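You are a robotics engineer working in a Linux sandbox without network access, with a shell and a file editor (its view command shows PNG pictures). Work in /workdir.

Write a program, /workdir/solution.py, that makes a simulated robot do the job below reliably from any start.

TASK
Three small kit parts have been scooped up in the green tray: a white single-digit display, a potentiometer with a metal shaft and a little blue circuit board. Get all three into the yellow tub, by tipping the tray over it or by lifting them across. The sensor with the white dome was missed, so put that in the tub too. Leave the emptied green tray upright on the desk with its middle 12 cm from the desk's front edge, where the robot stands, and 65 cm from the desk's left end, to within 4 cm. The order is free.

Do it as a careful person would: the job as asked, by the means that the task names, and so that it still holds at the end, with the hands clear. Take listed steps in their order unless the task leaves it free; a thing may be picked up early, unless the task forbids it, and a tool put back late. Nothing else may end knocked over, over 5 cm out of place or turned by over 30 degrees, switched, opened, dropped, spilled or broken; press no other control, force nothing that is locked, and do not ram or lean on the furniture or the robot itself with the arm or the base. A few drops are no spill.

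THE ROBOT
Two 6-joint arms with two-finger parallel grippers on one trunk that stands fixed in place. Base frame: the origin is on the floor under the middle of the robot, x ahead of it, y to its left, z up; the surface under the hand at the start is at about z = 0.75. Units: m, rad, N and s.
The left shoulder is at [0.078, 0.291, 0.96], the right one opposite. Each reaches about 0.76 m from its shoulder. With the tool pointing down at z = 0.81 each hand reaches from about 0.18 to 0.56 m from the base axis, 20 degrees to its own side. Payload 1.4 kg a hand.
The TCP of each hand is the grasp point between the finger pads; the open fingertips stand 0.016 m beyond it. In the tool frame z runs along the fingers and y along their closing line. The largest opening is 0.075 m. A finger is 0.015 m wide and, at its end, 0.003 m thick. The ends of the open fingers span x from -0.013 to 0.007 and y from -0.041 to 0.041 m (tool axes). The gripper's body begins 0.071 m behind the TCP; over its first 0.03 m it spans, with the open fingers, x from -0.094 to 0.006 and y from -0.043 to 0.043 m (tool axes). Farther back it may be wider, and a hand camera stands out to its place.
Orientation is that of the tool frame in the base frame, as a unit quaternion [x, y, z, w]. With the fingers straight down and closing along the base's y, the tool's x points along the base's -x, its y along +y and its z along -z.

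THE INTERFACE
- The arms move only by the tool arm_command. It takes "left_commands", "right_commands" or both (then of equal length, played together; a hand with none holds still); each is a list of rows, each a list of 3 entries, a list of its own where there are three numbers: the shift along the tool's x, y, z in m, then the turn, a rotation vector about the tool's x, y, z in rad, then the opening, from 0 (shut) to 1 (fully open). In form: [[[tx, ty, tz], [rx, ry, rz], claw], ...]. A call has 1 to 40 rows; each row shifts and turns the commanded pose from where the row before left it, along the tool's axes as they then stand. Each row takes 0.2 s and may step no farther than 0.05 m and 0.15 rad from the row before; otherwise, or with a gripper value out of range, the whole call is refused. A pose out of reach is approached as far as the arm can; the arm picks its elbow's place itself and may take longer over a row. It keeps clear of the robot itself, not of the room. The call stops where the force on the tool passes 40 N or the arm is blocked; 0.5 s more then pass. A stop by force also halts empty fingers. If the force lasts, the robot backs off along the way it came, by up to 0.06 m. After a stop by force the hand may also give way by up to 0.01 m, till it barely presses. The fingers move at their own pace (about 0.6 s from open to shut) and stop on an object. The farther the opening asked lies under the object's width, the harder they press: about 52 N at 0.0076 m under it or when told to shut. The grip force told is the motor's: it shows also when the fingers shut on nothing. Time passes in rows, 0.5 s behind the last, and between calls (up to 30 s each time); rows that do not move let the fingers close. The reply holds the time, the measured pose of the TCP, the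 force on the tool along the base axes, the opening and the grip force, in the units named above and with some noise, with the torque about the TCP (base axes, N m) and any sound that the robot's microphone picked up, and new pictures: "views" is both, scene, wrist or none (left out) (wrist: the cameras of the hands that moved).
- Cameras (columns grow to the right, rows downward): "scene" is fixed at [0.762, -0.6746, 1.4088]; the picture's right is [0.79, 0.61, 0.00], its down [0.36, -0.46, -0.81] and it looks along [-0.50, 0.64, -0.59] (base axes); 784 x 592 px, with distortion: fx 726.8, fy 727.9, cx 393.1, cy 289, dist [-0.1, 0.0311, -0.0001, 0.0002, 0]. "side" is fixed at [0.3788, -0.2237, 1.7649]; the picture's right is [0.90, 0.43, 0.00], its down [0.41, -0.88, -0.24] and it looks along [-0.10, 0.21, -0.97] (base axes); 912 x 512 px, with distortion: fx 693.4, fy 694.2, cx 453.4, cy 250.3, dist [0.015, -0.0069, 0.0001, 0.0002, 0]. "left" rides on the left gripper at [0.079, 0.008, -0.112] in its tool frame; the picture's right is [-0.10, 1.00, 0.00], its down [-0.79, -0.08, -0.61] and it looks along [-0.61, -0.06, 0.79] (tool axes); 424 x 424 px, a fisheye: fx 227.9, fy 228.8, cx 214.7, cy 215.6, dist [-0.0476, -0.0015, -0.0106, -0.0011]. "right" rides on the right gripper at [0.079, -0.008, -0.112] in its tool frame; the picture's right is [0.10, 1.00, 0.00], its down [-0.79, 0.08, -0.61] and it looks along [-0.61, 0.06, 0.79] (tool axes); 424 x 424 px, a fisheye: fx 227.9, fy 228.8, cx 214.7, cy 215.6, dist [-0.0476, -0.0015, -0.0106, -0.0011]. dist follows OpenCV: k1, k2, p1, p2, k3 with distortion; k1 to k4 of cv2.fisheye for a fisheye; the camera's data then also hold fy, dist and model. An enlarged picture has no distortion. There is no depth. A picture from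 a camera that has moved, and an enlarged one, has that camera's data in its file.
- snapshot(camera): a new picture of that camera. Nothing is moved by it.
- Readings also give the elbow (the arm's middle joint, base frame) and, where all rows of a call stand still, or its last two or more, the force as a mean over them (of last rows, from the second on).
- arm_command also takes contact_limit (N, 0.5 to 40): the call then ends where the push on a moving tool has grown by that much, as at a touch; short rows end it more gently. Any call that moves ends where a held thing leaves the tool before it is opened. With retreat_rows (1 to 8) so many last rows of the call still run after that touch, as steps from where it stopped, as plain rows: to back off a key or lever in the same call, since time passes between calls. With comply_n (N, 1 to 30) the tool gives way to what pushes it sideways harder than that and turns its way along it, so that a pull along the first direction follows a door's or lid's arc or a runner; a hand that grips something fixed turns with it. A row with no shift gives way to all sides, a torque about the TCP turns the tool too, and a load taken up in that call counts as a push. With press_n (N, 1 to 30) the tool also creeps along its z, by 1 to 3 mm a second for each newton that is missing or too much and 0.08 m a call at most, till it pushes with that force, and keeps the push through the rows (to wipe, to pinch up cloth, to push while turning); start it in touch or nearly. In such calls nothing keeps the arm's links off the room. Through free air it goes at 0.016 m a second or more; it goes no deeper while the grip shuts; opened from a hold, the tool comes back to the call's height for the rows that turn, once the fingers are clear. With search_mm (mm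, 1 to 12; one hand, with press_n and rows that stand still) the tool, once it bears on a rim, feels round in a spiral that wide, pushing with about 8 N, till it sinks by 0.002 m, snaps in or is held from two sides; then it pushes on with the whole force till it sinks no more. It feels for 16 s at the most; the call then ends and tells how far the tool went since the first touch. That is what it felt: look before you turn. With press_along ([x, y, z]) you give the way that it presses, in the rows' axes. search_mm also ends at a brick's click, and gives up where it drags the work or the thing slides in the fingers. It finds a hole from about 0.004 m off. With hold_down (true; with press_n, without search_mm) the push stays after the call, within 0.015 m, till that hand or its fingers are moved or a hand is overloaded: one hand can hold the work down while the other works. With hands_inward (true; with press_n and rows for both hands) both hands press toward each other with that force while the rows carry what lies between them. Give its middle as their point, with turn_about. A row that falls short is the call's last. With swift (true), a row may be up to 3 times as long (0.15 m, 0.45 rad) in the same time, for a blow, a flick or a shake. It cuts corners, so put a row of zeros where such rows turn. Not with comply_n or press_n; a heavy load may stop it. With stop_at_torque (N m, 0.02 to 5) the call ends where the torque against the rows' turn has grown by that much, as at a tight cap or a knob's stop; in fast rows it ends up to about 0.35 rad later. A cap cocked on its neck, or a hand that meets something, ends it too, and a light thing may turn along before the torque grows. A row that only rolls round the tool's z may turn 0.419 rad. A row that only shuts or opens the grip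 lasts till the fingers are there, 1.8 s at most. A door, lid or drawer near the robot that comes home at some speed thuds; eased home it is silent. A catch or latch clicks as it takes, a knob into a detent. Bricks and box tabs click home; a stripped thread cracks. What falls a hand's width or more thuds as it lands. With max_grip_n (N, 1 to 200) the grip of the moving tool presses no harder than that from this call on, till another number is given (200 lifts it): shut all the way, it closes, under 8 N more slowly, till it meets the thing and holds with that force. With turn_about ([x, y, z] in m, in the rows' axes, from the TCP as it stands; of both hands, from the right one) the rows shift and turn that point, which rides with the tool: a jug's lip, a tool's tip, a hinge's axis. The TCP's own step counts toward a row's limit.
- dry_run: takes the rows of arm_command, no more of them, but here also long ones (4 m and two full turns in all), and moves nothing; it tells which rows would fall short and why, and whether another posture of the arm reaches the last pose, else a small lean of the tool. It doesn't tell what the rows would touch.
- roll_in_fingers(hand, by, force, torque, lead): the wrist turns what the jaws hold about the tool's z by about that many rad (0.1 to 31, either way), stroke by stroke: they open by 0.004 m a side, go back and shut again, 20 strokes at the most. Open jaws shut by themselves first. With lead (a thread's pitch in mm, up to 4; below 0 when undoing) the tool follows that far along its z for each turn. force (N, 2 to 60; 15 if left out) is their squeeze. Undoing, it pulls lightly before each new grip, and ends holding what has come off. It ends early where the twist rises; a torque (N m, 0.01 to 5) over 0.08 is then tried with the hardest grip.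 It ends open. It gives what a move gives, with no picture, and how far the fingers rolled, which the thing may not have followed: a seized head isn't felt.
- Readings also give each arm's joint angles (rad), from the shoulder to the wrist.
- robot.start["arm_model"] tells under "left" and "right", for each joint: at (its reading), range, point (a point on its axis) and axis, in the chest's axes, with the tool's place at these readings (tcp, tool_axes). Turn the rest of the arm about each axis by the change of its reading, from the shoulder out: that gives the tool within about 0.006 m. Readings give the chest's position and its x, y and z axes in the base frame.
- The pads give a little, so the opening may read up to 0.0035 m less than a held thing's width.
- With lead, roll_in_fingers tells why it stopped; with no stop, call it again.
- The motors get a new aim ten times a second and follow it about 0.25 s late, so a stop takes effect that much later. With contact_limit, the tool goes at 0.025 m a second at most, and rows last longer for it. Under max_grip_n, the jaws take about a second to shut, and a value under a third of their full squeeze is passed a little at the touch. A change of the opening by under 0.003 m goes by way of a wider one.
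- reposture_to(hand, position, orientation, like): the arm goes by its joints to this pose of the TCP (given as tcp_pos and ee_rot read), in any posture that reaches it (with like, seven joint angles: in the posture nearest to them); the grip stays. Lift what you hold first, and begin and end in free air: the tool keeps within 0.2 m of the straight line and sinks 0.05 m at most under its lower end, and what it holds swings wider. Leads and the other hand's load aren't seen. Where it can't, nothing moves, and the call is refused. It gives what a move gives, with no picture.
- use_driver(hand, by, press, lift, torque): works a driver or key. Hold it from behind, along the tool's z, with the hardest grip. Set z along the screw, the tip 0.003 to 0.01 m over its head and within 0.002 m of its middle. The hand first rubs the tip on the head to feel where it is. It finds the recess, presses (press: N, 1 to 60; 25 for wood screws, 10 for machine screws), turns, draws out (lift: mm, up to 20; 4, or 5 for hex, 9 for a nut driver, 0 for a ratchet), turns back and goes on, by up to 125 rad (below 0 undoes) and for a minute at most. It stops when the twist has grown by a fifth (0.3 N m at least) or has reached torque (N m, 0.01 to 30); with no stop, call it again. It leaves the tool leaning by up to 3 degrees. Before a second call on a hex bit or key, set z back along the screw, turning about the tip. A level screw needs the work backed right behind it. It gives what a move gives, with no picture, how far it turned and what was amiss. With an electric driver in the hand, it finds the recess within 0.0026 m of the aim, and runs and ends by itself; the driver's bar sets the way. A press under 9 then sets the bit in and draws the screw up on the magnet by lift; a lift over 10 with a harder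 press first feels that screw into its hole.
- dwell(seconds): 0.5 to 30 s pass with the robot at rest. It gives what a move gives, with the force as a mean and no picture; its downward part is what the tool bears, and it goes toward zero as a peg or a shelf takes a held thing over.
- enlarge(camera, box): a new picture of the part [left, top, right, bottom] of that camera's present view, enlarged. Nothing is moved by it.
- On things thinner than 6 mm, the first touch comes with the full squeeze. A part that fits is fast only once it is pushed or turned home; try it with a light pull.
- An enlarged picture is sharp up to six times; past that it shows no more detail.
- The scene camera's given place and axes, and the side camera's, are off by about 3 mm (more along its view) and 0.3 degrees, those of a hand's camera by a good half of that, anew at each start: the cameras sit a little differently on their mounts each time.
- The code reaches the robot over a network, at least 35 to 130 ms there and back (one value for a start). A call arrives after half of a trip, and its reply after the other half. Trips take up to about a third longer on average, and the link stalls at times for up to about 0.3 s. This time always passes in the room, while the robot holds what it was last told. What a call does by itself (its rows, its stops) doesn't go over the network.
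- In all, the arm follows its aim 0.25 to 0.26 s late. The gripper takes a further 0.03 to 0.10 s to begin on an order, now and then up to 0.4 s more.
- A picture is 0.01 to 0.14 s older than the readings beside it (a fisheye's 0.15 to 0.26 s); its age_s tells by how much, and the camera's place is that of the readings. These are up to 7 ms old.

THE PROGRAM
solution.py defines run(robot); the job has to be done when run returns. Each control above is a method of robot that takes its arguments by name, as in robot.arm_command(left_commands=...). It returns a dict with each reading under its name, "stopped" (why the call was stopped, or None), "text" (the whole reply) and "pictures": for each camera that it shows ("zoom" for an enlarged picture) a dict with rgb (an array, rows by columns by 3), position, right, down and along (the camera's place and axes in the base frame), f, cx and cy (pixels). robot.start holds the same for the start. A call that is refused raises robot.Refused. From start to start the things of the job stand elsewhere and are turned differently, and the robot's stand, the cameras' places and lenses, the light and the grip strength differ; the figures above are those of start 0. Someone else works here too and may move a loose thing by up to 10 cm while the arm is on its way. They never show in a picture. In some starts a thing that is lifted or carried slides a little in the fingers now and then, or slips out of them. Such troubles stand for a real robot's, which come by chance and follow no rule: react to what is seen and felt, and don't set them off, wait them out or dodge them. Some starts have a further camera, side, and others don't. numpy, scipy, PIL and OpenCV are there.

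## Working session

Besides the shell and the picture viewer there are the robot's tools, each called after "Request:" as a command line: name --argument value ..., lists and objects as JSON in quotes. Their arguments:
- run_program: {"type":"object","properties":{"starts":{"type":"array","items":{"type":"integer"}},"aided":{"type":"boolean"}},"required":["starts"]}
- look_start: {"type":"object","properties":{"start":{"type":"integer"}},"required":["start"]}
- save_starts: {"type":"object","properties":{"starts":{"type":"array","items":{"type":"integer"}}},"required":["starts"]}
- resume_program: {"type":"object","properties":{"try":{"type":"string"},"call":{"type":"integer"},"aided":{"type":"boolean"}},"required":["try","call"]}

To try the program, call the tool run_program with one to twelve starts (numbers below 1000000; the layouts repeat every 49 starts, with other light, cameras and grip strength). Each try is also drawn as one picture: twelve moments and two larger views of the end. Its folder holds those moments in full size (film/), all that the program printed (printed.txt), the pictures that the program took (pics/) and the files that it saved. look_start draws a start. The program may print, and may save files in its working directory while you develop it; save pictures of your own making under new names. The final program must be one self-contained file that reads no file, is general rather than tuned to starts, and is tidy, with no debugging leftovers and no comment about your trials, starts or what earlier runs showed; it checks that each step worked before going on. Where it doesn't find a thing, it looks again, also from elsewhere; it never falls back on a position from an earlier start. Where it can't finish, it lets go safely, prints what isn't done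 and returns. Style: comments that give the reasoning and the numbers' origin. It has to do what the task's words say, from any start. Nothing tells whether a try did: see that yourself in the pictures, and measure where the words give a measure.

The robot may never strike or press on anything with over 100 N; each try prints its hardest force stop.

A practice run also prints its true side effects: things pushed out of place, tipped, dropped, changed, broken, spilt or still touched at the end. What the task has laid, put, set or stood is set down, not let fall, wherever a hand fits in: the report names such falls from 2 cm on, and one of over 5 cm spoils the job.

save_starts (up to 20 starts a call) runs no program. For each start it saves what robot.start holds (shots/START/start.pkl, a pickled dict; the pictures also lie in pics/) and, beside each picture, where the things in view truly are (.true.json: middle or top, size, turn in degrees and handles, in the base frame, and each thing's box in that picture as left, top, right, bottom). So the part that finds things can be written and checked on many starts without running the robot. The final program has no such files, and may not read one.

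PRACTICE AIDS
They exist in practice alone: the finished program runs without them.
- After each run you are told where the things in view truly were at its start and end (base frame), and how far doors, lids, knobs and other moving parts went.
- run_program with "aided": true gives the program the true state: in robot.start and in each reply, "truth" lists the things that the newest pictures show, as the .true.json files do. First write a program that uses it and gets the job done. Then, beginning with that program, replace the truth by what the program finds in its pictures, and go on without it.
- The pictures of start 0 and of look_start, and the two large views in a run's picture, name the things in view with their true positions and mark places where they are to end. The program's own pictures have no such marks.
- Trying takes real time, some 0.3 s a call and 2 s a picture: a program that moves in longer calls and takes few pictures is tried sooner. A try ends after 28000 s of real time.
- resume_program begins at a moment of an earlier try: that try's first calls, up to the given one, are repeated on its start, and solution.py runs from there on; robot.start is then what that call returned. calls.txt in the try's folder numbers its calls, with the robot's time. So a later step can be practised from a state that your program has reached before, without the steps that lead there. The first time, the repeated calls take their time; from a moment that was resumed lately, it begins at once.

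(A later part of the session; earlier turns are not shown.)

```bash
cd /workdir; ls; ls dev src; wc -l src/*; cat src/f_job.py
```

```text
dev
pics
runs
shots
solution.py
src
start0
dev:
__pycache__
arm0.py
build.py
c_bins_old.py
c_sensor_old.py
cal.pkl
cam.py
data.py
ed.py
f_job_old.py
goal.py
kin.py
lst.py
mont.py
mv.py
notes.txt
oracle.py
p1.py
p2.py
proto.py
res.py
sens.py
sh.py
spy.py
stub_pinch.py
t1.py
t10.py
t11.py
t12.py
t13.py
t14.py
t15.py
t16.py
t17.py
t2.py
t20.py
t21.py
t22.py
t23.py
t24.py
t25.py
t26.py
t27.py
t28.py
t29.py
t3.py
t30.py
t31.py
t32.py
t33.py
t34.py
t35.py
t36.py
t4.py
t40.py
t41.py
t42.py
t43.py
t44.py
t45.py
t46.py
t47.py
t48.py
t5.py
t50.py
t51.py
t52.py
t53.py
t54.py
t55.py
t56.py
t57.py
t58.py
t59.py
t6.py
t60.py
t61.py
t62.py
t63.py
t64.py
t65.py
t66.py
t67.py
t68.py
t69.py
t7.py
t70.py
t71.py
t72.py
t73.py
t74.py
t75.py
t76.py
t77.py
t78.py
t79.py
t8.py
t80.py
t81.py
t82.py
t83.py
t84.py
t85.py
t86.py
t9.py
watch.py
zm.py

src:
__pycache__
a_geom.py
b_arm.py
c_bins.py
c_desk.py
c_sensor.py
d_plan.py
f_job.py
head.txt
      0 src/__pycache__
    287 src/a_geom.py
    359 src/b_arm.py
    127 src/c_bins.py
    216 src/c_desk.py
    201 src/c_sensor.py
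    288 src/d_plan.py
    601 src/f_job.py
     11 src/head.txt
   2090 total
from d_plan import *


# ---------------------------------------------------------------- knowing the room

# Where a search starts if nothing speaks for another place.
AHEAD = np.array([0.3, 0.0, DESK])


class Bench:
    """The two arms, and what their pictures and the fixed cameras have shown."""

    def __init__(self, robot):
        self.robot = robot
        self.arms = [Arm(robot, 'left'), Arm(robot, 'right')]
        pictures = robot.start['pictures']
        # The camera that looks down most steeply comes first.
        self.cameras = sorted(set(pictures) - {'left', 'right'}, key=lambda name: pictures[name]['along'][2])
        self.fixed, self.bins, self.ground = {}, {}, Ground()
        self.unseen = False

    def clutter(self, around=None):
        cells = WORKSPACE.at(DESK)
        free = np.zeros(cells.shape[:2], bool)
        for known in self.bins.values():
            free |= known.outside(cells) < 0.008
        return self.ground.heaps(free, around)

    def obstacles(self, around=None):
        return [*self.clutter(around), *self.bins.values()]

    def park(self, arm):
        """Beside its own shoulder a hand is clear of the other arm and of the cameras."""
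        bearing = arm.outward * np.radians(50)
        place = arm.chain.base * [1, 1, 0] + 0.25 * heading(bearing) + 0.96 * UP
        at, axes = arm.pose
        if arm.span(at) < 0.22 and at[2] > 0.85:
            # Folded so tightly, the hand would sweep its camera through the shoulder.
            arm.glide(at + 0.08 * heading(arm.bearing(at)) + 0.04 * UP, axes, speed=0.12)
        if np.linalg.norm(at - place) > 0.03:
            travel(arm, self.obstacles(), place, tool_axes(bearing, np.radians(20)))

    def use(self, arm):
        """Give one arm the room, and learn its errors if they are not known yet."""
        for other in self.arms:
            if other is not arm:
                self.park(other)
        if not arm.sightings:
            self.park(arm)
            arm.fingers(arm.FULL_OPENING)
            arm.check_eye()
            for kind in sorted((TRAY, TUB), key=lambda kind: kind not in self.bins):
                # Either bin will do, should the other be too far from this arm.
                with suppress(Trouble):
                    self.inspect(arm, kind)
                    self.ground.add(arm.look())
            if not arm.sightings:
                raise Trouble(f'the {arm.side} hand saw neither tray nor tub from close by')
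        return arm

    def look_from_above(self, arm, point, distance=0.09):
        plan = plan_look(arm, self.obstacles(), point, distance)
        if plan.place is None:
            raise Trouble(f'the {arm.side} hand cannot get over what it is to look at')
        if arm.opening:
            arm.opening = plan.opening
        travel(arm, self.obstacles(), plan.place, plan.axes)

    def enlarge(self, name, point, radius):
        return take_picture(self.robot, name, self.fixed[name].box_around(point, radius))

    def sweep(self, arm, near):
        """Whole pictures from a hand, over those six places within its reach that are
        nearest to a point. Each picture shows 0.2 m round its place, so they overlap."""
        x, y, z = grid([0.28, 0.44, 0.6], [-0.12, 0.06, 0.25, 0.45], [DESK])
        places = np.c_[x, arm.outward * y, z]
        for place in places[np.argsort(np.linalg.norm(places - near, axis=1))[:6]]:
            self.look_from_above(arm, place, 0.2)
            yield arm.look()

    def vantages(self, near):
        """Whole pictures from ever more places, each with its camera's name and the means
        to enlarge it."""
        self.survey()
        for name, view in self.fixed.items():
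            yield name, view, partial(self.enlarge, name)
        for arm in sorted(self.arms, key=lambda arm: arm.span(near)):
            for view in self.sweep(self.use(arm), near):
                yield arm.side, view, arm.look

    def survey(self):
        """With the arms out of the way, find tray and tub from the fixed cameras."""
        for arm in self.arms:
            self.park(arm)
        self.fixed = {name: take_picture(self.robot, name) for name in self.cameras}
        for kind in (TRAY, TUB):
            best = 0.3
            for name, view in self.fixed.items():
                guess = find_bin(view, kind)
                if guess:
                    zoom = self.enlarge(name, guess.middle, kind.length / 2 + 0.04)
                    turn, shift, share = fit_rim(zoom, guess, level=True)
                    if share > best:
                        best, self.bins[kind] = share, Bin(kind, guess.middle + shift, guess.yaw + turn[2])
                if best > 0.7:
                    break

    def search(self, arm, kind):
        """Find a bin that is not where it was, or that the fixed cameras did not show."""
        def views():
            yield arm.look()
            yield from (take_picture(self.robot, name) for name in self.cameras)
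            yield from self.sweep(arm, self.bins[kind].middle if kind in self.bins else AHEAD)

        found = next(filter(None, (find_bin(view, kind) for view in views())), None)
        if not found:
            raise Trouble(f'the {kind.name} is out of sight')
        self.bins[kind] = found

    def inspect(self, arm, kind):
        """Look closely at a bin. Gives the picture, in which the bin shows at its known place."""
        for attempt in range(4):
            if attempt or kind not in self.bins:
                self.search(arm, kind)
            self.look_from_above(arm, self.bins[kind].middle)
            view = arm.look(self.bins[kind].middle, kind.length / 2 + 0.04)
            guess = find_bin(view, kind)
            if not guess:
                continue
            turned, shift, share = fit_rim(view, guess, level=False)
            # It takes most of the rim to tell a tilt of the hand from a shift of the bin.
            if share > (0.7 if arm.sightings else 0.5):
                self.calibrate(arm, view, kind, guess.middle + shift, rot(turned) @ guess.axes)
                return view
            if arm.sightings and (found := refined(view, guess, 0.3)):
                self.bins[kind] = found
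                return view
        raise Trouble(f'the {kind.name} was not seen from close by')

    def calibrate(self, arm, view, kind, middle, axes):
        """Learn both the arm's error and a bin's place from how its rim seems to lie."""
        known, yaw = self.bins[kind], np.arctan2(axes[1, 0], axes[0, 0])
        twist = wrap(known.yaw - yaw, kind.period)
        # A difference within the arm's likely error is put down to the arm, a larger one
        # to the bin having been moved. Its height and its level rim hold either way.
        slack = 1.0 if arm.sightings else 3.0
        unmoved = (not known.rough and np.linalg.norm(middle - known.middle) < 0.014 * slack
                   and abs(twist) < np.radians(4) * slack)
        true = Bin(kind, known.middle, yaw + twist) if unmoved else Bin(kind, middle, yaw)
        place, tool = arm.pose
        righting = true.axes @ axes.T
        doubt = np.array([0.008, 0.008, 0.02, 0.004, 0.004, 0.001])
        if not unmoved:
            doubt[2:5] = 1.0
        arm.learn(righting, true.middle + righting @ (place - middle) - place, doubt)
        change = arm.pose[1] @ tool.T
        long_side = change @ axes[:, 0]
        found = Bin(kind, arm.pose[0] + change @ (middle - place), np.arctan2(long_side[1], long_side[0]))
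        view.move(found.axes @ axes.T, found.middle - middle, middle)
        self.bins[kind] = found

    def glance(self, arm, kind):
        """A bin as it shows from where the hand is, or None."""
        known = self.bins[kind]
        view = arm.look(known.middle, kind.length / 2 + 0.04)
        # Fingers and beam hide much of the rim, so a fifth has to do at the known place.
        return refined(view, known, 0.2) or refined(view, find_bin(view, kind), 0.4)

    def confirm(self, arm, kind, plan):
        """Check that a bin has not been moved while the hand came. Gives the plan, moved
        along by what small difference there is, or None if the bin needs a new look."""
        known, found = self.bins[kind], self.glance(arm, kind)
        # If that new look has just been had, the rim cannot be seen from here at all.
        hidden, self.unseen = self.unseen, not found
        if not found:
            return plan if hidden else None
        self.bins[kind] = found
        twist = wrap(found.yaw - known.yaw, kind.period)
        if np.linalg.norm(found.middle - known.middle) + kind.length / 2 * abs(twist) > 0.012:
            return None
        turn = rot(twist * UP)
        return plan._replace(place=found.middle + turn @ (plan.place - known.middle), axes=turn @ plan.axes)

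    def lookout(self, arm, front, expected):
        """Go between the tray and where the desk's end is expected. Gives the means to take
        pictures there, or None. Their camera is turned until the tray shows in its known
        place, so the hand's own tilt drops out."""
        tray = self.bins[TRAY]
        plan = plan_lookout(arm, front, np.array([tray.middle, front.at(0.08, expected)]))
        arm.opening = plan.opening
        travel(arm, self.obstacles(), plan.place, plan.axes)
        eye = arm.look()
        seen = find_bin(eye, TRAY)
        if not seen:
            return None
        turn = np.cross(*unit(np.array([seen.middle, tray.middle]) - eye.position))

        def look(*around):
            view = arm.look(*around)
            view.move(rot(turn), np.zeros(3), view.position)
            return view

        return look if np.linalg.norm(turn) < np.radians(3) else None


# ---------------------------------------------------------------- the job

FROM_FRONT, FROM_LEFT, PARTS = 0.12, 0.65, 3
# Shut jaws that read less than this hold none of the small things.
EMPTY = 0.003
# What a hand has taken: its points in tool axes and the grasp that took it.
Load = namedtuple('Load', 'arm points grasp is_sensor')


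def apart(places, others):
    return [place for place in places if all(np.linalg.norm(place - other) > 0.02 for other in others)]


class Job(Bench):
    def __init__(self, robot):
        super().__init__(robot)
        self.goal = self.sensor = self.parts = self.carrier = None
        self.load = self.let_go = self.last_touch = None
        self.parts_done, self.sensor_done, self.sensor_touched = 0, False, False
        self.filled, self.spots, self.shun = 0.0, [], []
        self.not_sensor, self.not_stray = [], []
        self.before = {}
        self.shaken, self.checked, self.tries = False, False, Counter()

    def begin(self):
        self.survey()
        for view in self.fixed.values():
            self.ground.add(view)
            self.ground.add_box(view)
        self.before = self.fixed

    # The tray

    def find_goal(self):
        """Measure the tray's goal from the desk's edges; two pictures must agree on the end."""
        arm = self.use(self.arms[0])

        def front_in(views):
            # Chance lines, such as the side of a thing on the desk, are under 0.25 m long.
            edges = [find_front(view, self.bins[TRAY]) for view in views]
            return max((edge for edge in edges if edge.length > 0.3),
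                       key=lambda edge: edge.length, default=None)

        front, goals = front_in(self.fixed.values()), []
        for expected in FROM_LEFT + np.array([0.05, -0.1, 0.2, -0.25, 0.0]):
            square_on = Edge(0.0, np.r_[self.bins[TRAY].middle[:2] - [0.2, 0], DESK], 0.0)
            look = self.lookout(arm, front or square_on, expected)
            view = look and look()
            front = front or (view and front_in([view]))
            end = view and front and find_end(view, front, 0.15, 1.2)
            if not end:
                self.inspect(arm, TRAY)
                continue
            # Blur lets the bright floor eat a pixel or two into the desk, less so when enlarged.
            end = find_end(look(front.at(0.1, end), 0.13), front, end - 0.05, end + 0.06) or end
            goal = front.at(FROM_FRONT, end - FROM_LEFT)
            for other in goals:
                if np.linalg.norm(goal - other) < 0.025:
                    self.goal = (goal + other) / 2
                    return
            goals.append(goal)
        raise Trouble("the desk's edges were not seen")

    def tray_off(self):
        return np.linalg.norm((self.bins[TRAY].middle - self.goal)[:2])

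    def hover(self, arm, plan, obstacles):
        """Wait over the start of the run-in. From there on shoulder and elbow each keep
        turning one way, which makes their friction foreseeable."""
        arm.opening = plan.opening
        travel(arm, obstacles, plan.place - RUN_IN * plan.axes[:, 2] + HOVER * UP, plan.axes)

    def approach(self, arm, plan, start=None):
        """Come in two stages, so that the hand is in line before it is among things; unless
        told otherwise it runs in along its fingers. Tells how far short it stayed."""
        start = plan.place - RUN_IN * plan.axes[:, 2] if start is None else start
        arm.glide(start, plan.axes)
        arm.anchor()
        arm.settle(start, plan.axes)
        arm.anchor()
        arm.glide(plan.place, plan.axes, speed=0.03)
        # More than friction explains, and it has met something: then it must not push on.
        short = np.linalg.norm(arm.pose[0] - plan.place)
        if short > 0.003 + 0.014 * arm.span(plan.place):
            return short
        return arm.settle(plan.place, plan.axes)

    def shift_tray(self):
        """Pinch a wall and carry the tray to its goal, just clear of the desk."""
        def plans(arm):
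            return plan_shift(arm, [*self.clutter(), self.bins[TUB]], self.parts or [],
< truncated lines 434-436 >
...bda arm: plans(arm)[0].cost + 8 * arm.span(self.goal)))
        self.parts = parts_in_tray(self.inspect(arm, TRAY), self.bins[TRAY])
        pinch, end = plans(arm)
        if pinch.place is None:
            raise Trouble('the tray is out of reach')
        self.hover(arm, pinch, self.obstacles())
        pinch, tray = self.confirm(arm, TRAY, pinch), self.bins[TRAY]
        if not pinch:
            return
        if self.approach(arm, pinch) > 0.007:
            raise Trouble("the fingers did not get over the tray's wall")
        if not 0.0004 < arm.fingers(0.0, max_grip_n=35) < 0.005:
            raise Trouble("the fingers do not hold the tray's wall")
        self.ground.bare |= tray.outside(WORKSPACE.at(DESK)) < 0
        rim = tray.rim()[0][::3]
        load = (np.vstack([rim, rim - 0.016 * UP]) - pinch.place) @ pinch.axes
        arm.glide(pinch.place + 0.008 * UP, pinch.axes, speed=0.03)
        travel(arm, [self.clutter()[1], self.bins[TUB]], end.place + 0.008 * UP, end.axes, load, speed=0.07)
        arm.glide(end.place, end.axes, speed=0.03)
        arm.settle(end.place, end.axes, within=0.003, tries=2)
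        turn = end.axes @ pinch.axes.T
        self.bins[TRAY] = Bin(TRAY, end.place + turn @ (tray.middle - pinch.place),
                              tray.yaw + rotvec(turn)[2], rough=True)
        arm.fingers(pinch.opening)
        arm.glide(end.place + (RUN_IN + HOVER) * UP, end.axes)
        self.parts = parts_in_tray(self.inspect(arm, TRAY), self.bins[TRAY])

    # Taking the small things

    def best_arm(self, thing):
        """The arm that can both take a thing there and set it down in the tub."""
        load = PAD + 0.012 * np.vstack([np.eye(3), -np.eye(3)])

        def cost(arm):
            return (plan_grasp(arm, self.obstacles(thing), thing).cost
                    + plan_release(arm, self.obstacles(), self.bins[TUB], load, 0.034).cost
                    + 8 * arm.span(thing.middle))

        return min(self.arms, key=cost)

    def arm_for(self, place):
        """The best arm for a small thing whose shape is not known yet."""
        chart = Chart(place, 0.02, 0.002)
        disc = np.linalg.norm(chart.xy - place[:2], axis=-1) < 0.012
        return self.best_arm(Part(chart, disc, DESK + WALL, np.float32(disc)))

    def take_from_tray(self, is_sensor=False):
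        self.carrier = self.carrier or self.arm_for(self.bins[TRAY].middle)
        arm = self.use(self.carrier)
        self.parts = parts_in_tray(self.inspect(arm, TRAY), self.bins[TRAY])
        if not self.parts:
            return
        obstacles = self.obstacles()
        options = []
        for part in self.parts:
            around = [Hollow(self.bins[TRAY]), *(other for other in self.parts if other is not part)]
            options.append((plan_grasp(arm, obstacles + around, part, self.shun), part))
        plan, part = min(options, key=lambda option: option[0].cost)
        if plan.place is None:
            self.carrier = None
            raise Trouble('the parts are out of reach')
        self.hover(arm, plan, obstacles)
        if checked := self.confirm(arm, TRAY, plan):
            self.pick(arm, checked, (part.cloud - plan.place) @ plan.axes, is_sensor)

    def locate_sensor(self):
        """Enlarge the likeliest places of each whole picture until one is the sensor. In
        full view it scores 0.6 to 0.85; other things score up to 0.5."""
        # What the fixed cameras miss is most likely hidden by the box.
        near = self.ground.behind_box(self.fixed[self.cameras[0]].position)
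        for _, view, enlarge in self.vantages(AHEAD if near is None else near):
            for place in apart(sensor_candidates(view, 5), self.not_sensor):
                zoom = enlarge(place, 0.04)
                sensor = fit_sensor(zoom, place, 0.012)
                if sensor.likeness > 0.55:
                    sensor.middle = zoom.on_plane(zoom.project(sensor.middle), Sensor.STANDING)
                    return sensor
        self.not_sensor.clear()
        raise Trouble('the sensor was not found')

    def sight_sensor(self, arm):
        """Measure the sensor from the hand. Its height is known, which sets the arm's."""
        known = self.sensor
        view = arm.look(known.middle, 0.04)
        # From under 25 degrees above it, a free search would mistake its distance and turn.
        grazing = unit(view.position - known.middle)[2] < np.sin(np.radians(25))
        found = fit_sensor(view, known.middle, 0.022, known.yaw if grazing else None)
        if found.likeness < (0.35 if grazing else 0.47):
            self.sensor = None
            self.not_sensor.append(known.middle)
            raise Trouble('the sensor is not where it seemed to be')
        found.sharpen(view)
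        shift = np.r_[known.middle[:2], Sensor.STANDING] - found.middle
        slack = 0.004 if np.linalg.norm(shift) < 0.02 else 1.0
        place = arm.pose[0]
        arm.learn(np.eye(3), shift, np.array([1, 1, 1, slack, slack, 0.001]))
        found.middle = found.middle + arm.pose[0] - place
        self.sensor = found
        return found

    def take_in_sight(self, arm, sight, is_sensor):
        """Take a thing outside the tray. The arm's error changes with its posture, so
        `sight` measures the thing anew until the hand hovers where it is to grasp."""
        plan = NO_PLAN
        for _ in range(5):
            thing = sight()
            last, obstacles = plan, self.obstacles(thing)
            plan = plan_grasp(arm, obstacles, thing, self.shun, last.axes)
            if plan.place is None:
                raise Trouble('a thing lies out of reach')
            if (last.place is not None and np.linalg.norm(plan.place - last.place) < 0.012
                    and np.linalg.norm(plan.axes - last.axes) < 0.16):
                break
            self.hover(arm, plan, obstacles)
        self.pick(arm, plan, (thing.cloud - plan.place) @ plan.axes, is_sensor)

    def take_sensor(self):
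        self.sensor = self.sensor or self.locate_sensor()
        arm = self.use(self.best_arm(self.sensor))
        self.look_from_above(arm, self.sensor.middle)
        self.take_in_sight(arm, partial(self.sight_sensor, arm), True)

    def sight_stray(self, arm, place):
        """The small thing that lies at a place, on the wood or on the mat."""
        view, chart = arm.look(place, 0.06), Chart(place, 0.05, 0.001)
        region = np.linalg.norm(chart.xy - place[:2], axis=-1) < 0.05
        floor = DESK + 0.002 * (WORKSPACE.read(np.float32(self.ground.bare), place[None])[0] < 0.5)
        for known in self.bins.values():
            region &= known.silhouette(view, chart, floor + 0.006) == 0
        near = [part for part in find_parts(view, chart, floor, region)
                if 1.2e-4 < part.area < 12e-4 and np.linalg.norm(part.middle - place) < 0.025]
        if not near:
            self.not_stray.append(place)
            raise Trouble('what looked like a dropped thing is none')
        return min(near, key=lambda part: np.linalg.norm(part.middle - place))

    def take_stray(self, is_sensor):
        """Look for a thing that was dropped, nearest first to where it was last held."""
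        for name, view, _ in self.vantages(self.last_touch):
            places = self.ground.newcomers(view, self.before.get(name), self.bins.values())
            places = [place for place in apart(places, self.not_stray)
                      if np.linalg.norm((place - self.last_touch)[:2]) < 0.45]
            if places:
                place = min(places, key=lambda place: np.linalg.norm(place - self.last_touch))
                break
        else:
            self.tries[self.fetch_sensor if is_sensor else self.fetch_part] += 3
            raise Trouble('the dropped thing is out of sight')
        arm = self.use(self.arm_for(place))
        self.look_from_above(arm, place)
        if is_sensor:
            upright = fit_sensor(arm.look(place, 0.04), place, 0.022)
            if upright.likeness > 0.52:
                self.sensor = upright
                return
        self.take_in_sight(arm, partial(self.sight_stray, arm, place), is_sensor)

    def fetch_part(self):
        self.take_stray(False)

    def fetch_sensor(self):
        self.take_from_tray(True)
        if not self.parts:
            self.take_stray(True)
        self.parts = []

    def pick(self, arm, plan, points, is_sensor):
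        """Pinch and lift a thing whose points are given in tool axes."""
        self.shun.append(plan.axes[:, 1])
        self.last_touch = plan.place
        self.sensor_touched |= is_sensor
        # A poor pinch can push the sensor out of reach; in the tray it costs only a try.
        if self.approach(arm, plan) > (0.004 if is_sensor else 0.007):
            raise Trouble('the fingers met something on their way in')
        if arm.fingers(0.0, max_grip_n=20) < EMPTY:
            raise Trouble('the fingers caught nothing')
        self.load = Load(arm, points[::len(points) // 80 + 1], plan, is_sensor)
        self.tries[self.deliver] = 0
        # Drawing back a little first takes the thing out from under any rim beside it.
        away = plan.place + 0.01 * (UP - plan.axes[:, 2])
        arm.glide(away, plan.axes)
        arm.glide(np.r_[away[:2], plan.place[2] + CARRY], plan.axes)
        self.hold_on()
        self.shun.clear()

    # Into the tub

    def hold_on(self):
        if self.load.arm.width < EMPTY:
            raise Trouble('the thing has slipped out')

    def deliver(self):
        """Set the load down on the tub's floor, or on what lies there."""
        arm, points = self.load.arm, self.load.points
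        for attempt in range(4):
            self.hold_on()
            if attempt:
                self.inspect(arm, TUB)
            plan = plan_release(arm, self.obstacles(), self.bins[TUB], points, arm.width + 0.009,
                                self.spots, self.shun)
            if plan.place is None:
                raise Trouble('the tub is out of reach')
            travel(arm, self.obstacles(), plan.place + CARRY * UP, plan.axes, points, speed=0.12)
            if plan := self.confirm(arm, TUB, plan):
                break
        else:
            raise Trouble('the tub does not stay in one place')
        self.hold_on()
        self.shun.append(plan.axes[:, 1])
        # Things in the tub are up to 25 mm high; what stops the load sooner is the rim.
        if self.approach(arm, plan, plan.place + TUB.height * UP) > 0.025:
            raise Trouble("the load met the tub's rim")
        self.hold_on()
        arm.fingers(plan.opening)
        self.spots.append(np.r_[(plan.place + plan.axes @ points.mean(0))[:2], self.bins[TUB].middle[2]])
        self.load, self.let_go, self.last_touch = None, self.load, arm.pose[0]
        self.shun.clear()
        arm.glide(plan.place + CARRY * UP, plan.axes)

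    def count(self):
        """A thing is in the tub if it left the fingers between its walls, or else if more
        of its floor is covered than before; a thing covers 1 to 7 cm^2."""
        filled = filling(self.inspect(self.use(self.let_go.arm), TUB), self.bins[TUB])
        tub = self.bins[TUB]
        within = tub.outside(self.last_touch) < -0.008 and self.last_touch[2] < tub.middle[2] + 0.005
        if within or filled > self.filled + 1.5e-4:
            self.sensor_done |= self.let_go.is_sensor
            self.parts_done += not self.let_go.is_sensor
        self.filled, self.let_go = filled, None

    # Keeping order

    def recover(self):
        """After a trouble: keep what is still held, get the hands clear, and look afresh."""
        if self.load and self.load.arm.fingers(0.0) < EMPTY:
            self.load, self.let_go, self.last_touch = None, self.load, self.load.arm.pose[0]
        for arm in self.arms:
            place, axes = arm.pose
            if not (self.load and self.load.arm is arm):
                arm.opening = max(arm.opening, arm.width + 0.008, 0.02)
                if place[2] < DESK + CARRY:
                    arm.fingers(arm.opening)
            if place[2] < DESK + CARRY:
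                arm.glide(np.r_[place[:2], DESK + CARRY + 0.015], axes)
        if not self.load:
            self.survey()
        self.shaken = False

    def put_back(self):
        """A load that cannot be delivered is set down, if possible where it was taken."""
        arm, points, grasp, _ = self.load
        with suppress(Trouble):
            travel(arm, self.obstacles(), grasp.place + CARRY * UP, grasp.axes, points, speed=0.12)
        place, axes = arm.pose
        with suppress(Trouble):
            arm.glide(np.r_[place[:2], grasp.place[2] + 0.002], axes, speed=0.04)
        arm.fingers(arm.width + 0.009)
        self.load, self.shaken = None, True
        self.carrier = next(other for other in self.arms if other is not arm)

    def next_step(self):
        """The first step that is needed and has not used up its tries."""
        sensor_astray = not self.sensor_done and self.sensor_touched and not self.sensor
        found_bins = len(self.bins) == 2
        steps = [(self.recover, self.shaken, 50),
                 (self.deliver, self.load, 3),
                 (self.put_back, self.load, 30),
                 (self.count, self.let_go, 16),
                 (self.begin, not self.before, 3),
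                 (self.find_goal, self.goal is None, 3),
                 (self.shift_tray, found_bins and self.goal is not None and self.tray_off() > 0.02, 8),
                 (self.take_from_tray, found_bins and self.parts != [], 14),
                 (self.fetch_part, self.last_touch is not None and self.parts == []
                  and self.parts_done < PARTS, 6),
                 (self.fetch_sensor, sensor_astray, 6),
                 (self.take_sensor, found_bins and not self.sensor_done, 6),
                 (self.survey, not self.checked, 4)]
        return next((step for step, needed, limit in steps if needed and self.tries[step] < limit), None)

    def work(self):
        while step := self.next_step():
            self.tries[step] += 1
            self.checked = step == self.survey
            try:
                step()
            except (Trouble, self.robot.Refused) as trouble:
                print(f'Trouble in {step.__name__}: {trouble}')
                self.shaken = True

    def undone(self):
        placed = self.goal is not None and self.tray_off() < 0.035
        return [text for text, done in (
            (f'only {self.parts_done} of the {PARTS} parts were seen to reach the tub', self.parts_done >= PARTS),
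            ('the tray is not known to be empty', self.parts == []),
            ('the sensor was not seen to reach the tub', self.sensor_done),
            ('the tray is not at its place', placed)) if not done]


def run(robot):
    job = Job(robot)
    job.work()
    undone = job.undone()
    print('Not done: ' + '; '.join(undone) if undone else 'Done.')wc: src/__pycache__: Is a directory
```

```bash
cd /workdir; cat dev/watch.py; cat dev/ed.py; cat dev/build.py
```

```text
from spy import *
import f_job,d_plan,functools
from f_job import *
from t13 import eul
from data import deskf
mm=lambda x:(np.asarray(x)*1000).round(1)
def trace(spy,obj,name,before=None,after=None):
    f=getattr(obj,name)
    @functools.wraps(f)
    def g(*a,**k):
        if before: before(*a,**k)
        try: r=f(*a,**k)
        except Trouble as e:
            if not hasattr(e,'seen'): e.seen=1; spy.note('TROUBLE',name,e)
            raise
        if after: after(r,*a,**k)
        return r
    setattr(obj,name,g)
def instrument(S,J):
    T=S.T
    def err(k):
        t=T.get(KEY[0] if k is TRAY else KEY[1]); b=J.bins.get(k)
        if not b: return ['none']
        if not t: return [b.middle[:2].round(3),np.degrees(b.yaw).round(1)]
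        return mm((b.middle-t['c'])[:2]),np.degrees(wrap(b.yaw-np.radians(t['yaw']),k.period)).round(1)
    def insp(r,arm,k,*a): S.note('inspect',arm.side,k.name,*err(k),np.degrees(arm.error[:6]).round(1),mm(arm.error[6:]).round()); keep(S,'inspect '+k.name,r,bin=(J.bins[k].middle,J.bins[k].yaw))
    trace(S,J,'inspect',after=insp)
    trace(S,J,'glance',after=lambda r,arm,k:S.note('glance',k.name,r and (mm((r.middle-J.bins[k].middle)[:2]),np.degrees(wrap(r.yaw-J.bins[k].yaw,k.period)).round(1)),*err(k)))
    def surv(r):
        S.note('survey',*err(TRAY),*err(TUB))
        for c,v in J.fixed.items(): keep(S,'parked '+c,v)
    trace(S,J,'survey',after=surv)
    trace(S,J,'search',before=lambda arm,k:S.note('SEARCH',k.name))
    trace(S,J,'approach',after=lambda r,arm,p,*a:S.note('approach',arm.side,mm(r),eul(p,arm),'o',mm(p.opening),'err',mm(arm.pose[0]-p.place),'bend %.2f'%(arm.joints[2]-.24)))
    trace(S,J,'sight_sensor',after=lambda r,arm:S.note('sight',round(r.likeness,2),r.middle,np.degrees(r.yaw).round()))
    trace(S,J,'sight_stray',after=lambda r,arm,p:S.note('stray',p,r.middle,int(r.area*1e6)))
    trace(S,J,'count',after=lambda r:S.note('count',J.parts_done,J.sensor_done,int(J.filled*1e6)))
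    def goal(r):
        S.note('goal',J.goal)
        if 'desk' in T: S.note('goal err',mm((J.goal-deskf(T)(.28,.1))@rot(UP*np.radians(T['desk']['yaw']+90))))
    trace(S,J,'find_goal',after=goal)
    for n in('shift_tray','take_from_tray','take_sensor','find_goal','recover','fetch_part','fetch_sensor','deliver','put_back'):
        trace(S,J,n,before=lambda *a,n=n:S.note('==',n))
    for a in J.arms:
        trace(S,a,'fingers',after=lambda r,o,**k:S.note('  fingers',round(o,4),r))
        trace(S,a,'check_eye',after=lambda r,a=a:S.note('  eye',a.side,r,mm(a.eye_error)))
        trace(S,a,'look',after=lambda r,*p,a=a:keep(S,('zoom ' if p else 'wide ')+a.side,r,pose=a.pose,at=p))
    def fs(r,v,near,rad,yaw=None): S.note('  fit_sensor',near,round(r.likeness,2)); keep(S,'sensor',v,near=near,r=rad)
    trace(S,f_job,'fit_sensor',after=fs)
    trace(S,Sensor,'sharpen',after=lambda r,s,v:S.note('  sharp %.2f'%r,s.middle,np.degrees(s.yaw).round(1)))
    trace(S,f_job,'parts_in_tray',after=lambda r,*a:S.note('  parts',[int(p.area*1e6) for p in r]))
    trace(S,f_job,'find_front',after=lambda r,*a:S.note('  front',round(np.degrees(r.inward),1),r.point,round(r.length,2)))
    trace(S,f_job,'find_end',after=lambda r,v,f,a,b:(S.note('  end',r),keep(S,'lookout' if b==1.2 else 'endzoom',v)))
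    import c_bins
    trace(S,c_bins,'fit_rim',after=lambda r,*a,**k:r[2]<.7 and S.note('  level share',round(r[2],2)))
    trace(S,f_job,'fit_rim',after=lambda r,*a,**k:r[2]<.7 and S.note('  rim share',round(r[2],2)))
    trace(S,J.ground,'newcomers',after=lambda r,*a:S.note('  newcomers',[p[:2].round(3) for p in r]))
class Enough(Exception): pass
def run(robot,side=True,troubles=5):
    S=Spy(robot,side); J=Job(S); instrument(S,J)
    def stop():
        if J.tries[J.recover]>troubles or S.t>800: raise Enough
    trace(S,J,'next_step',before=stop)
    try: J.work(); print(J.undone() or 'Done')
    except Enough: print('ENOUGH')
    except Exception: S.note(traceback.format_exc()); print('CRASH',traceback.format_exc()[-200:])
    S.note('END',*[(k[:6],(S.T[k]['c']).round(3)) for k in KEY if k in S.T]); dump()
def sensor_only(robot,side=False,troubles=2):
    S=Spy(robot,side); J=Job(S); instrument(S,J)
    try:
        J.begin()
        for k in range(troubles+1):
            try: J.take_sensor(); break
            except Trouble as t: print('Trouble',t); J.recover()
        if J.load: S.dwell(seconds=1.0); print('held',J.load.arm.width)
    except Exception: S.note(traceback.format_exc()); print('CRASH',traceback.format_exc()[-200:])
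    S.note('END',*[(k[:6],(S.T[k]['c']).round(3)) for k in KEY if k in S.T]); dump()

def sensor_many(robot,side=False,times=3):
    S=Spy(robot,side); J=Job(S); instrument(S,J); T=S.T
    def pos(): t=T['motion sensor']; return '%s y%s t%s'%(mm(t['c']-c0).round(),t['yaw'],t.get('tilt',0))
    def app(r,arm,p,*a): print(eul(p,arm),'core',mm((J.sensor.core-p.place)@p.axes),'got',mm((J.sensor.core-arm.pose[0])@arm.pose[1]),'h%.1f'%((arm.pose[0][2]-tips_below(arm.pose[1],p.opening)-J.sensor.floor)*1000),end=' ')
    trace(S,J,'approach',after=app)
    try:
        J.begin(); arm=J.arms[1]; J.park(J.arms[0]); arm.fingers(.075); arm.check_eye(); J.inspect(arm,TUB); J.ground.add(arm.look())
        J.sensor=J.locate_sensor(); c0=T['motion sensor']['c']
        for k in range(times):
            try:
                J.look_from_above(arm,J.sensor.middle); J.take_in_sight(arm,partial(J.sight_sensor,arm),True)
                g=J.load.grasp; w=arm.width; arm.look(); print('w%.1f'%(w*1000),pos(),end=' ')
                J.look_from_above(arm,J.bins[TUB].middle); arm.look(); print('carried w%.1f'%(arm.width*1000),end=' '); J.hold_on()
                travel(arm,J.obstacles(),g.place+CARRY*UP,g.axes,speed=.12); away=g.place+.01*(UP-g.axes[:,2]); arm.glide(np.r_[away[:2],g.place[2]+CARRY],g.axes); arm.glide(away,g.axes); arm.glide(g.place+.001*UP,g.axes,speed=.03)
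                arm.fingers(g.opening+.002); J.load=None; arm.glide(away,g.axes); arm.glide(g.place+.04*UP,g.axes); arm.look(); print('back',pos())
            except Trouble as t: print('Trouble',t); J.recover(); J.let_go=None; J.shun.clear()
            if not J.sensor: break
    except Exception: S.note(traceback.format_exc()); print('CRASH',traceback.format_exc()[-200:])
    dump()

def settle_test(robot):
    import b_arm
    S=Spy(robot,False); J=Job(S); J.park(J.arms[0]); arm=J.arms[1]; rng=np.random.default_rng(1); D=np.radians
    def pose(bend):
        if bend is None: return np.array([.36,-.1,.87])+rng.normal(0,.02,3)*[1,1,.2],tool_axes(D(30+rng.normal(0,20)),D(15))
        ax=tool_axes(D(39),D(57),D(-25)); p=np.array([.66,-.035,.83])+rng.normal(0,.003,3); u=heading(arm.bearing(p))
        while arm.chain.bend(arm.solve(p,ax))>bend: p=p+.0002*u
        return p,ax
    for bend in(.23,.30,.40):
      for b_arm.LEVER in(.08,.2):
        R=[]
        for k in range(6):
            p,ax=pose(bend); row=[]
            try:
                arm.glide(p+[-.06,-.02,.1],ax,.18); arm.anchor(); arm.glide(p+HOVER*UP,ax,.18); arm.anchor()
                arm.glide(p+.018*UP,ax); row+=[arm.pose[0]-p-.018*UP]
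                arm.anchor(); arm.settle(p+.018*UP,ax,tries=2); arm.anchor(); row+=[arm.pose[0]-p-.018*UP]
                arm.glide(p,ax,.03); row+=[arm.pose[0]-p]
                for i in range(3): arm.settle(p,ax,tries=1); row+=[arm.pose[0]-p]
                R.append(row); S.note(bend,b_arm.LEVER,mm(row).ravel(),arm.chain.bend(arm.joints).round(2),np.degrees(rotvec(arm.pose[1]@ax.T)).round(1))
            except Trouble as t: print(t)
        R=np.array(R); print(bend,b_arm.LEVER,'rms',mm(np.sqrt((R**2).sum(2).mean(0))),'max',mm(np.linalg.norm(R,axis=2).max(0)),'z',mm(R[:,:,2].mean(0)))
    dump()

def pinch_map(robot,trials,site=(.33,-.72)):
    """Carries the sensor to free wood and tries sloped pinches on it: (tilt, roll, core x, core z, askew) each."""
    S=Spy(robot,False); J=Job(S); T=S.T; D=np.radians; site=np.r_[site,.7603]
    def true(): t=T['motion sensor']; return t['c'].copy(),t['yaw'],t.get('tilt',0)
    try:
        J.begin(); arm=J.use(J.arms[1]); J.take_sensor(); g=J.load.grasp; s=J.sensor; print(eul(g,arm),mm((s.core-g.place)@g.axes)); Sensor.STANDING=.7603
        want=arm.bearing(site)+D(15)-np.pi/2
        def put(place,axes,s,opening,high):
            sw=arm.bearing(site)-arm.bearing(s.middle); turn=rot(UP*(sw+wrap(want-s.yaw-sw,np.pi))); p=site+turn@(place-s.middle); ax=turn@axes
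            if high:
                if not arm.reaches(p,ax): print('unreachable put'); turn=rot(UP*sw); p=site+turn@(place-s.middle); ax=turn@axes
                travel(arm,J.obstacles(),p+CARRY*UP,ax,speed=.12)
            with suppress(Trouble): arm.glide(p+.008*UP,ax); arm.anchor(); arm.glide(p+.001*UP,ax,.03)
            arm.fingers(opening+.006); arm.glide(p+.003*UP-.02*ax[:,2],ax); arm.glide(p+.03*UP-.02*ax[:,2],ax)
            J.sensor=Sensor(np.r_[site,want],1)
        put(g.place,g.axes,s,g.opening,True); J.load=None
        for tilt,roll,cx,cz,askew in trials:
            arm.opening=.05; p=J.sensor.middle; ax=tool_axes(arm.bearing(p)+D(5),D(35)); travel(arm,[],p-ax@[.04,0,.09],ax)
            s=J.sight_sensor(arm); c0,y0,t0=true()
            if t0: print('tilted'); break
            def plan(s):
                ax=tool_axes(0,D(tilt),D(roll)); a=s.yaw+D(askew)-np.arctan2(ax[1,1],ax[0,1]); b=arm.bearing(s.middle); ax=rot(UP*(b+wrap(a-b,np.pi)))@ax
                e=(s.cloud-s.core)@ax[:,1]; return Plan(0,s.core+ax[:,1]*(e.min()+e.max())/2-ax@[cx/1000,0,cz/1000],ax,np.ptp(e)+.010)
            J.hover(arm,plan(s),[]); s=J.sight_sensor(arm); pl=plan(s); h=pl.place[2]-tips_below(pl.axes,pl.opening)-.75
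            e=J.approach(arm,pl); rel=(s.core-arm.pose[0])@arm.pose[1]*1000
            v=arm.look(s.middle,.04); keep(S,'final',v,trial=(tilt,roll,cx,cz),pose=arm.pose,sensor=(s.middle,s.yaw))
            f=copy(s); sh=f.sharpen(v); seen=' seen(%.2f) %s'%(sh,mm((f.core-arm.pose[0])@arm.pose[1]))
            w=arm.fingers(0.,max_grip_n=20); row='t%d r%d a%d core %d,%d got %.1f,%.1f h%.1f w%.1f'%(tilt,roll,askew,cx,cz,rel[0],rel[2],h*1000,w*1000)+seen
            try:
                if w>.01:
                    up=pl.place+.012*UP; arm.glide(up,pl.axes); arm.glide(up-.03*heading(arm.bearing(up)),pl.axes,.12); arm.glide(up,pl.axes,.12)
            except Trouble as t: row+=' LEFT'
            arm.look(s.middle,.04); c,y,t=true(); held=arm.width>.01
            u=heading(s.yaw+np.pi/2); u=u*np.sign(u@heading(arm.bearing(c))); d=(c-c0-(arm.pose[0]-pl.place)*held)
            row+=' %s w%.1f fwd %.0f up %.0f turn %.0f tilt %s'%('HELD' if held else 'lost',arm.width*1000,d@u*1000,d[2]*1000,np.degrees(wrap(D(y-y0))),t); S.note(row); print(row)
            if held: put(pl.place,pl.axes,s,pl.opening,False)
            else:
                arm.fingers(pl.opening); arm.glide(pl.place+.03*UP-.02*pl.axes[:,2],pl.axes); J.sensor=Sensor(np.r_[c[:2],.7603,s.yaw],1)
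                if np.linalg.norm(c[:2]-site[:2])>.03 or abs(wrap(s.yaw+D(y-y0)-want,np.pi))>.6:
                    J.ground.bare[:]|=np.linalg.norm(WORKSPACE.xy-site[:2],axis=-1)<.2; J.shun.clear(); J.take_sensor(); g=J.load.grasp; put(g.place,g.axes,J.sensor,g.opening,True); J.load=None
    except Exception: S.note(traceback.format_exc()); print('CRASH',traceback.format_exc()[-300:])
    dump()
def sub(path,old,new,count=1):
    path='/workdir/src/'+path+'.py'
    s=open(path).read(); assert s.count(old)>=1,(path,old[:80]); open(path,'w').write(s.replace(old,new,count))
"""Joins src/*.py into one file: python build.py [out]"""
import re,sys
parts=[open('/workdir/src/%s.py'%n).read() for n in('a_geom','b_arm','c_bins','c_desk','c_sensor','d_plan','f_job')]
head=open('/workdir/src/head.txt').read()
body=[re.sub(r'^from [a-f]_\w+ import \*\n','',p,flags=re.M).strip('\n') for p in parts]
open(sys.argv[1] if len(sys.argv)>1 else '/workdir/solution.py','w').write(head+'\n\n\n'.join(body)+'\n')
```

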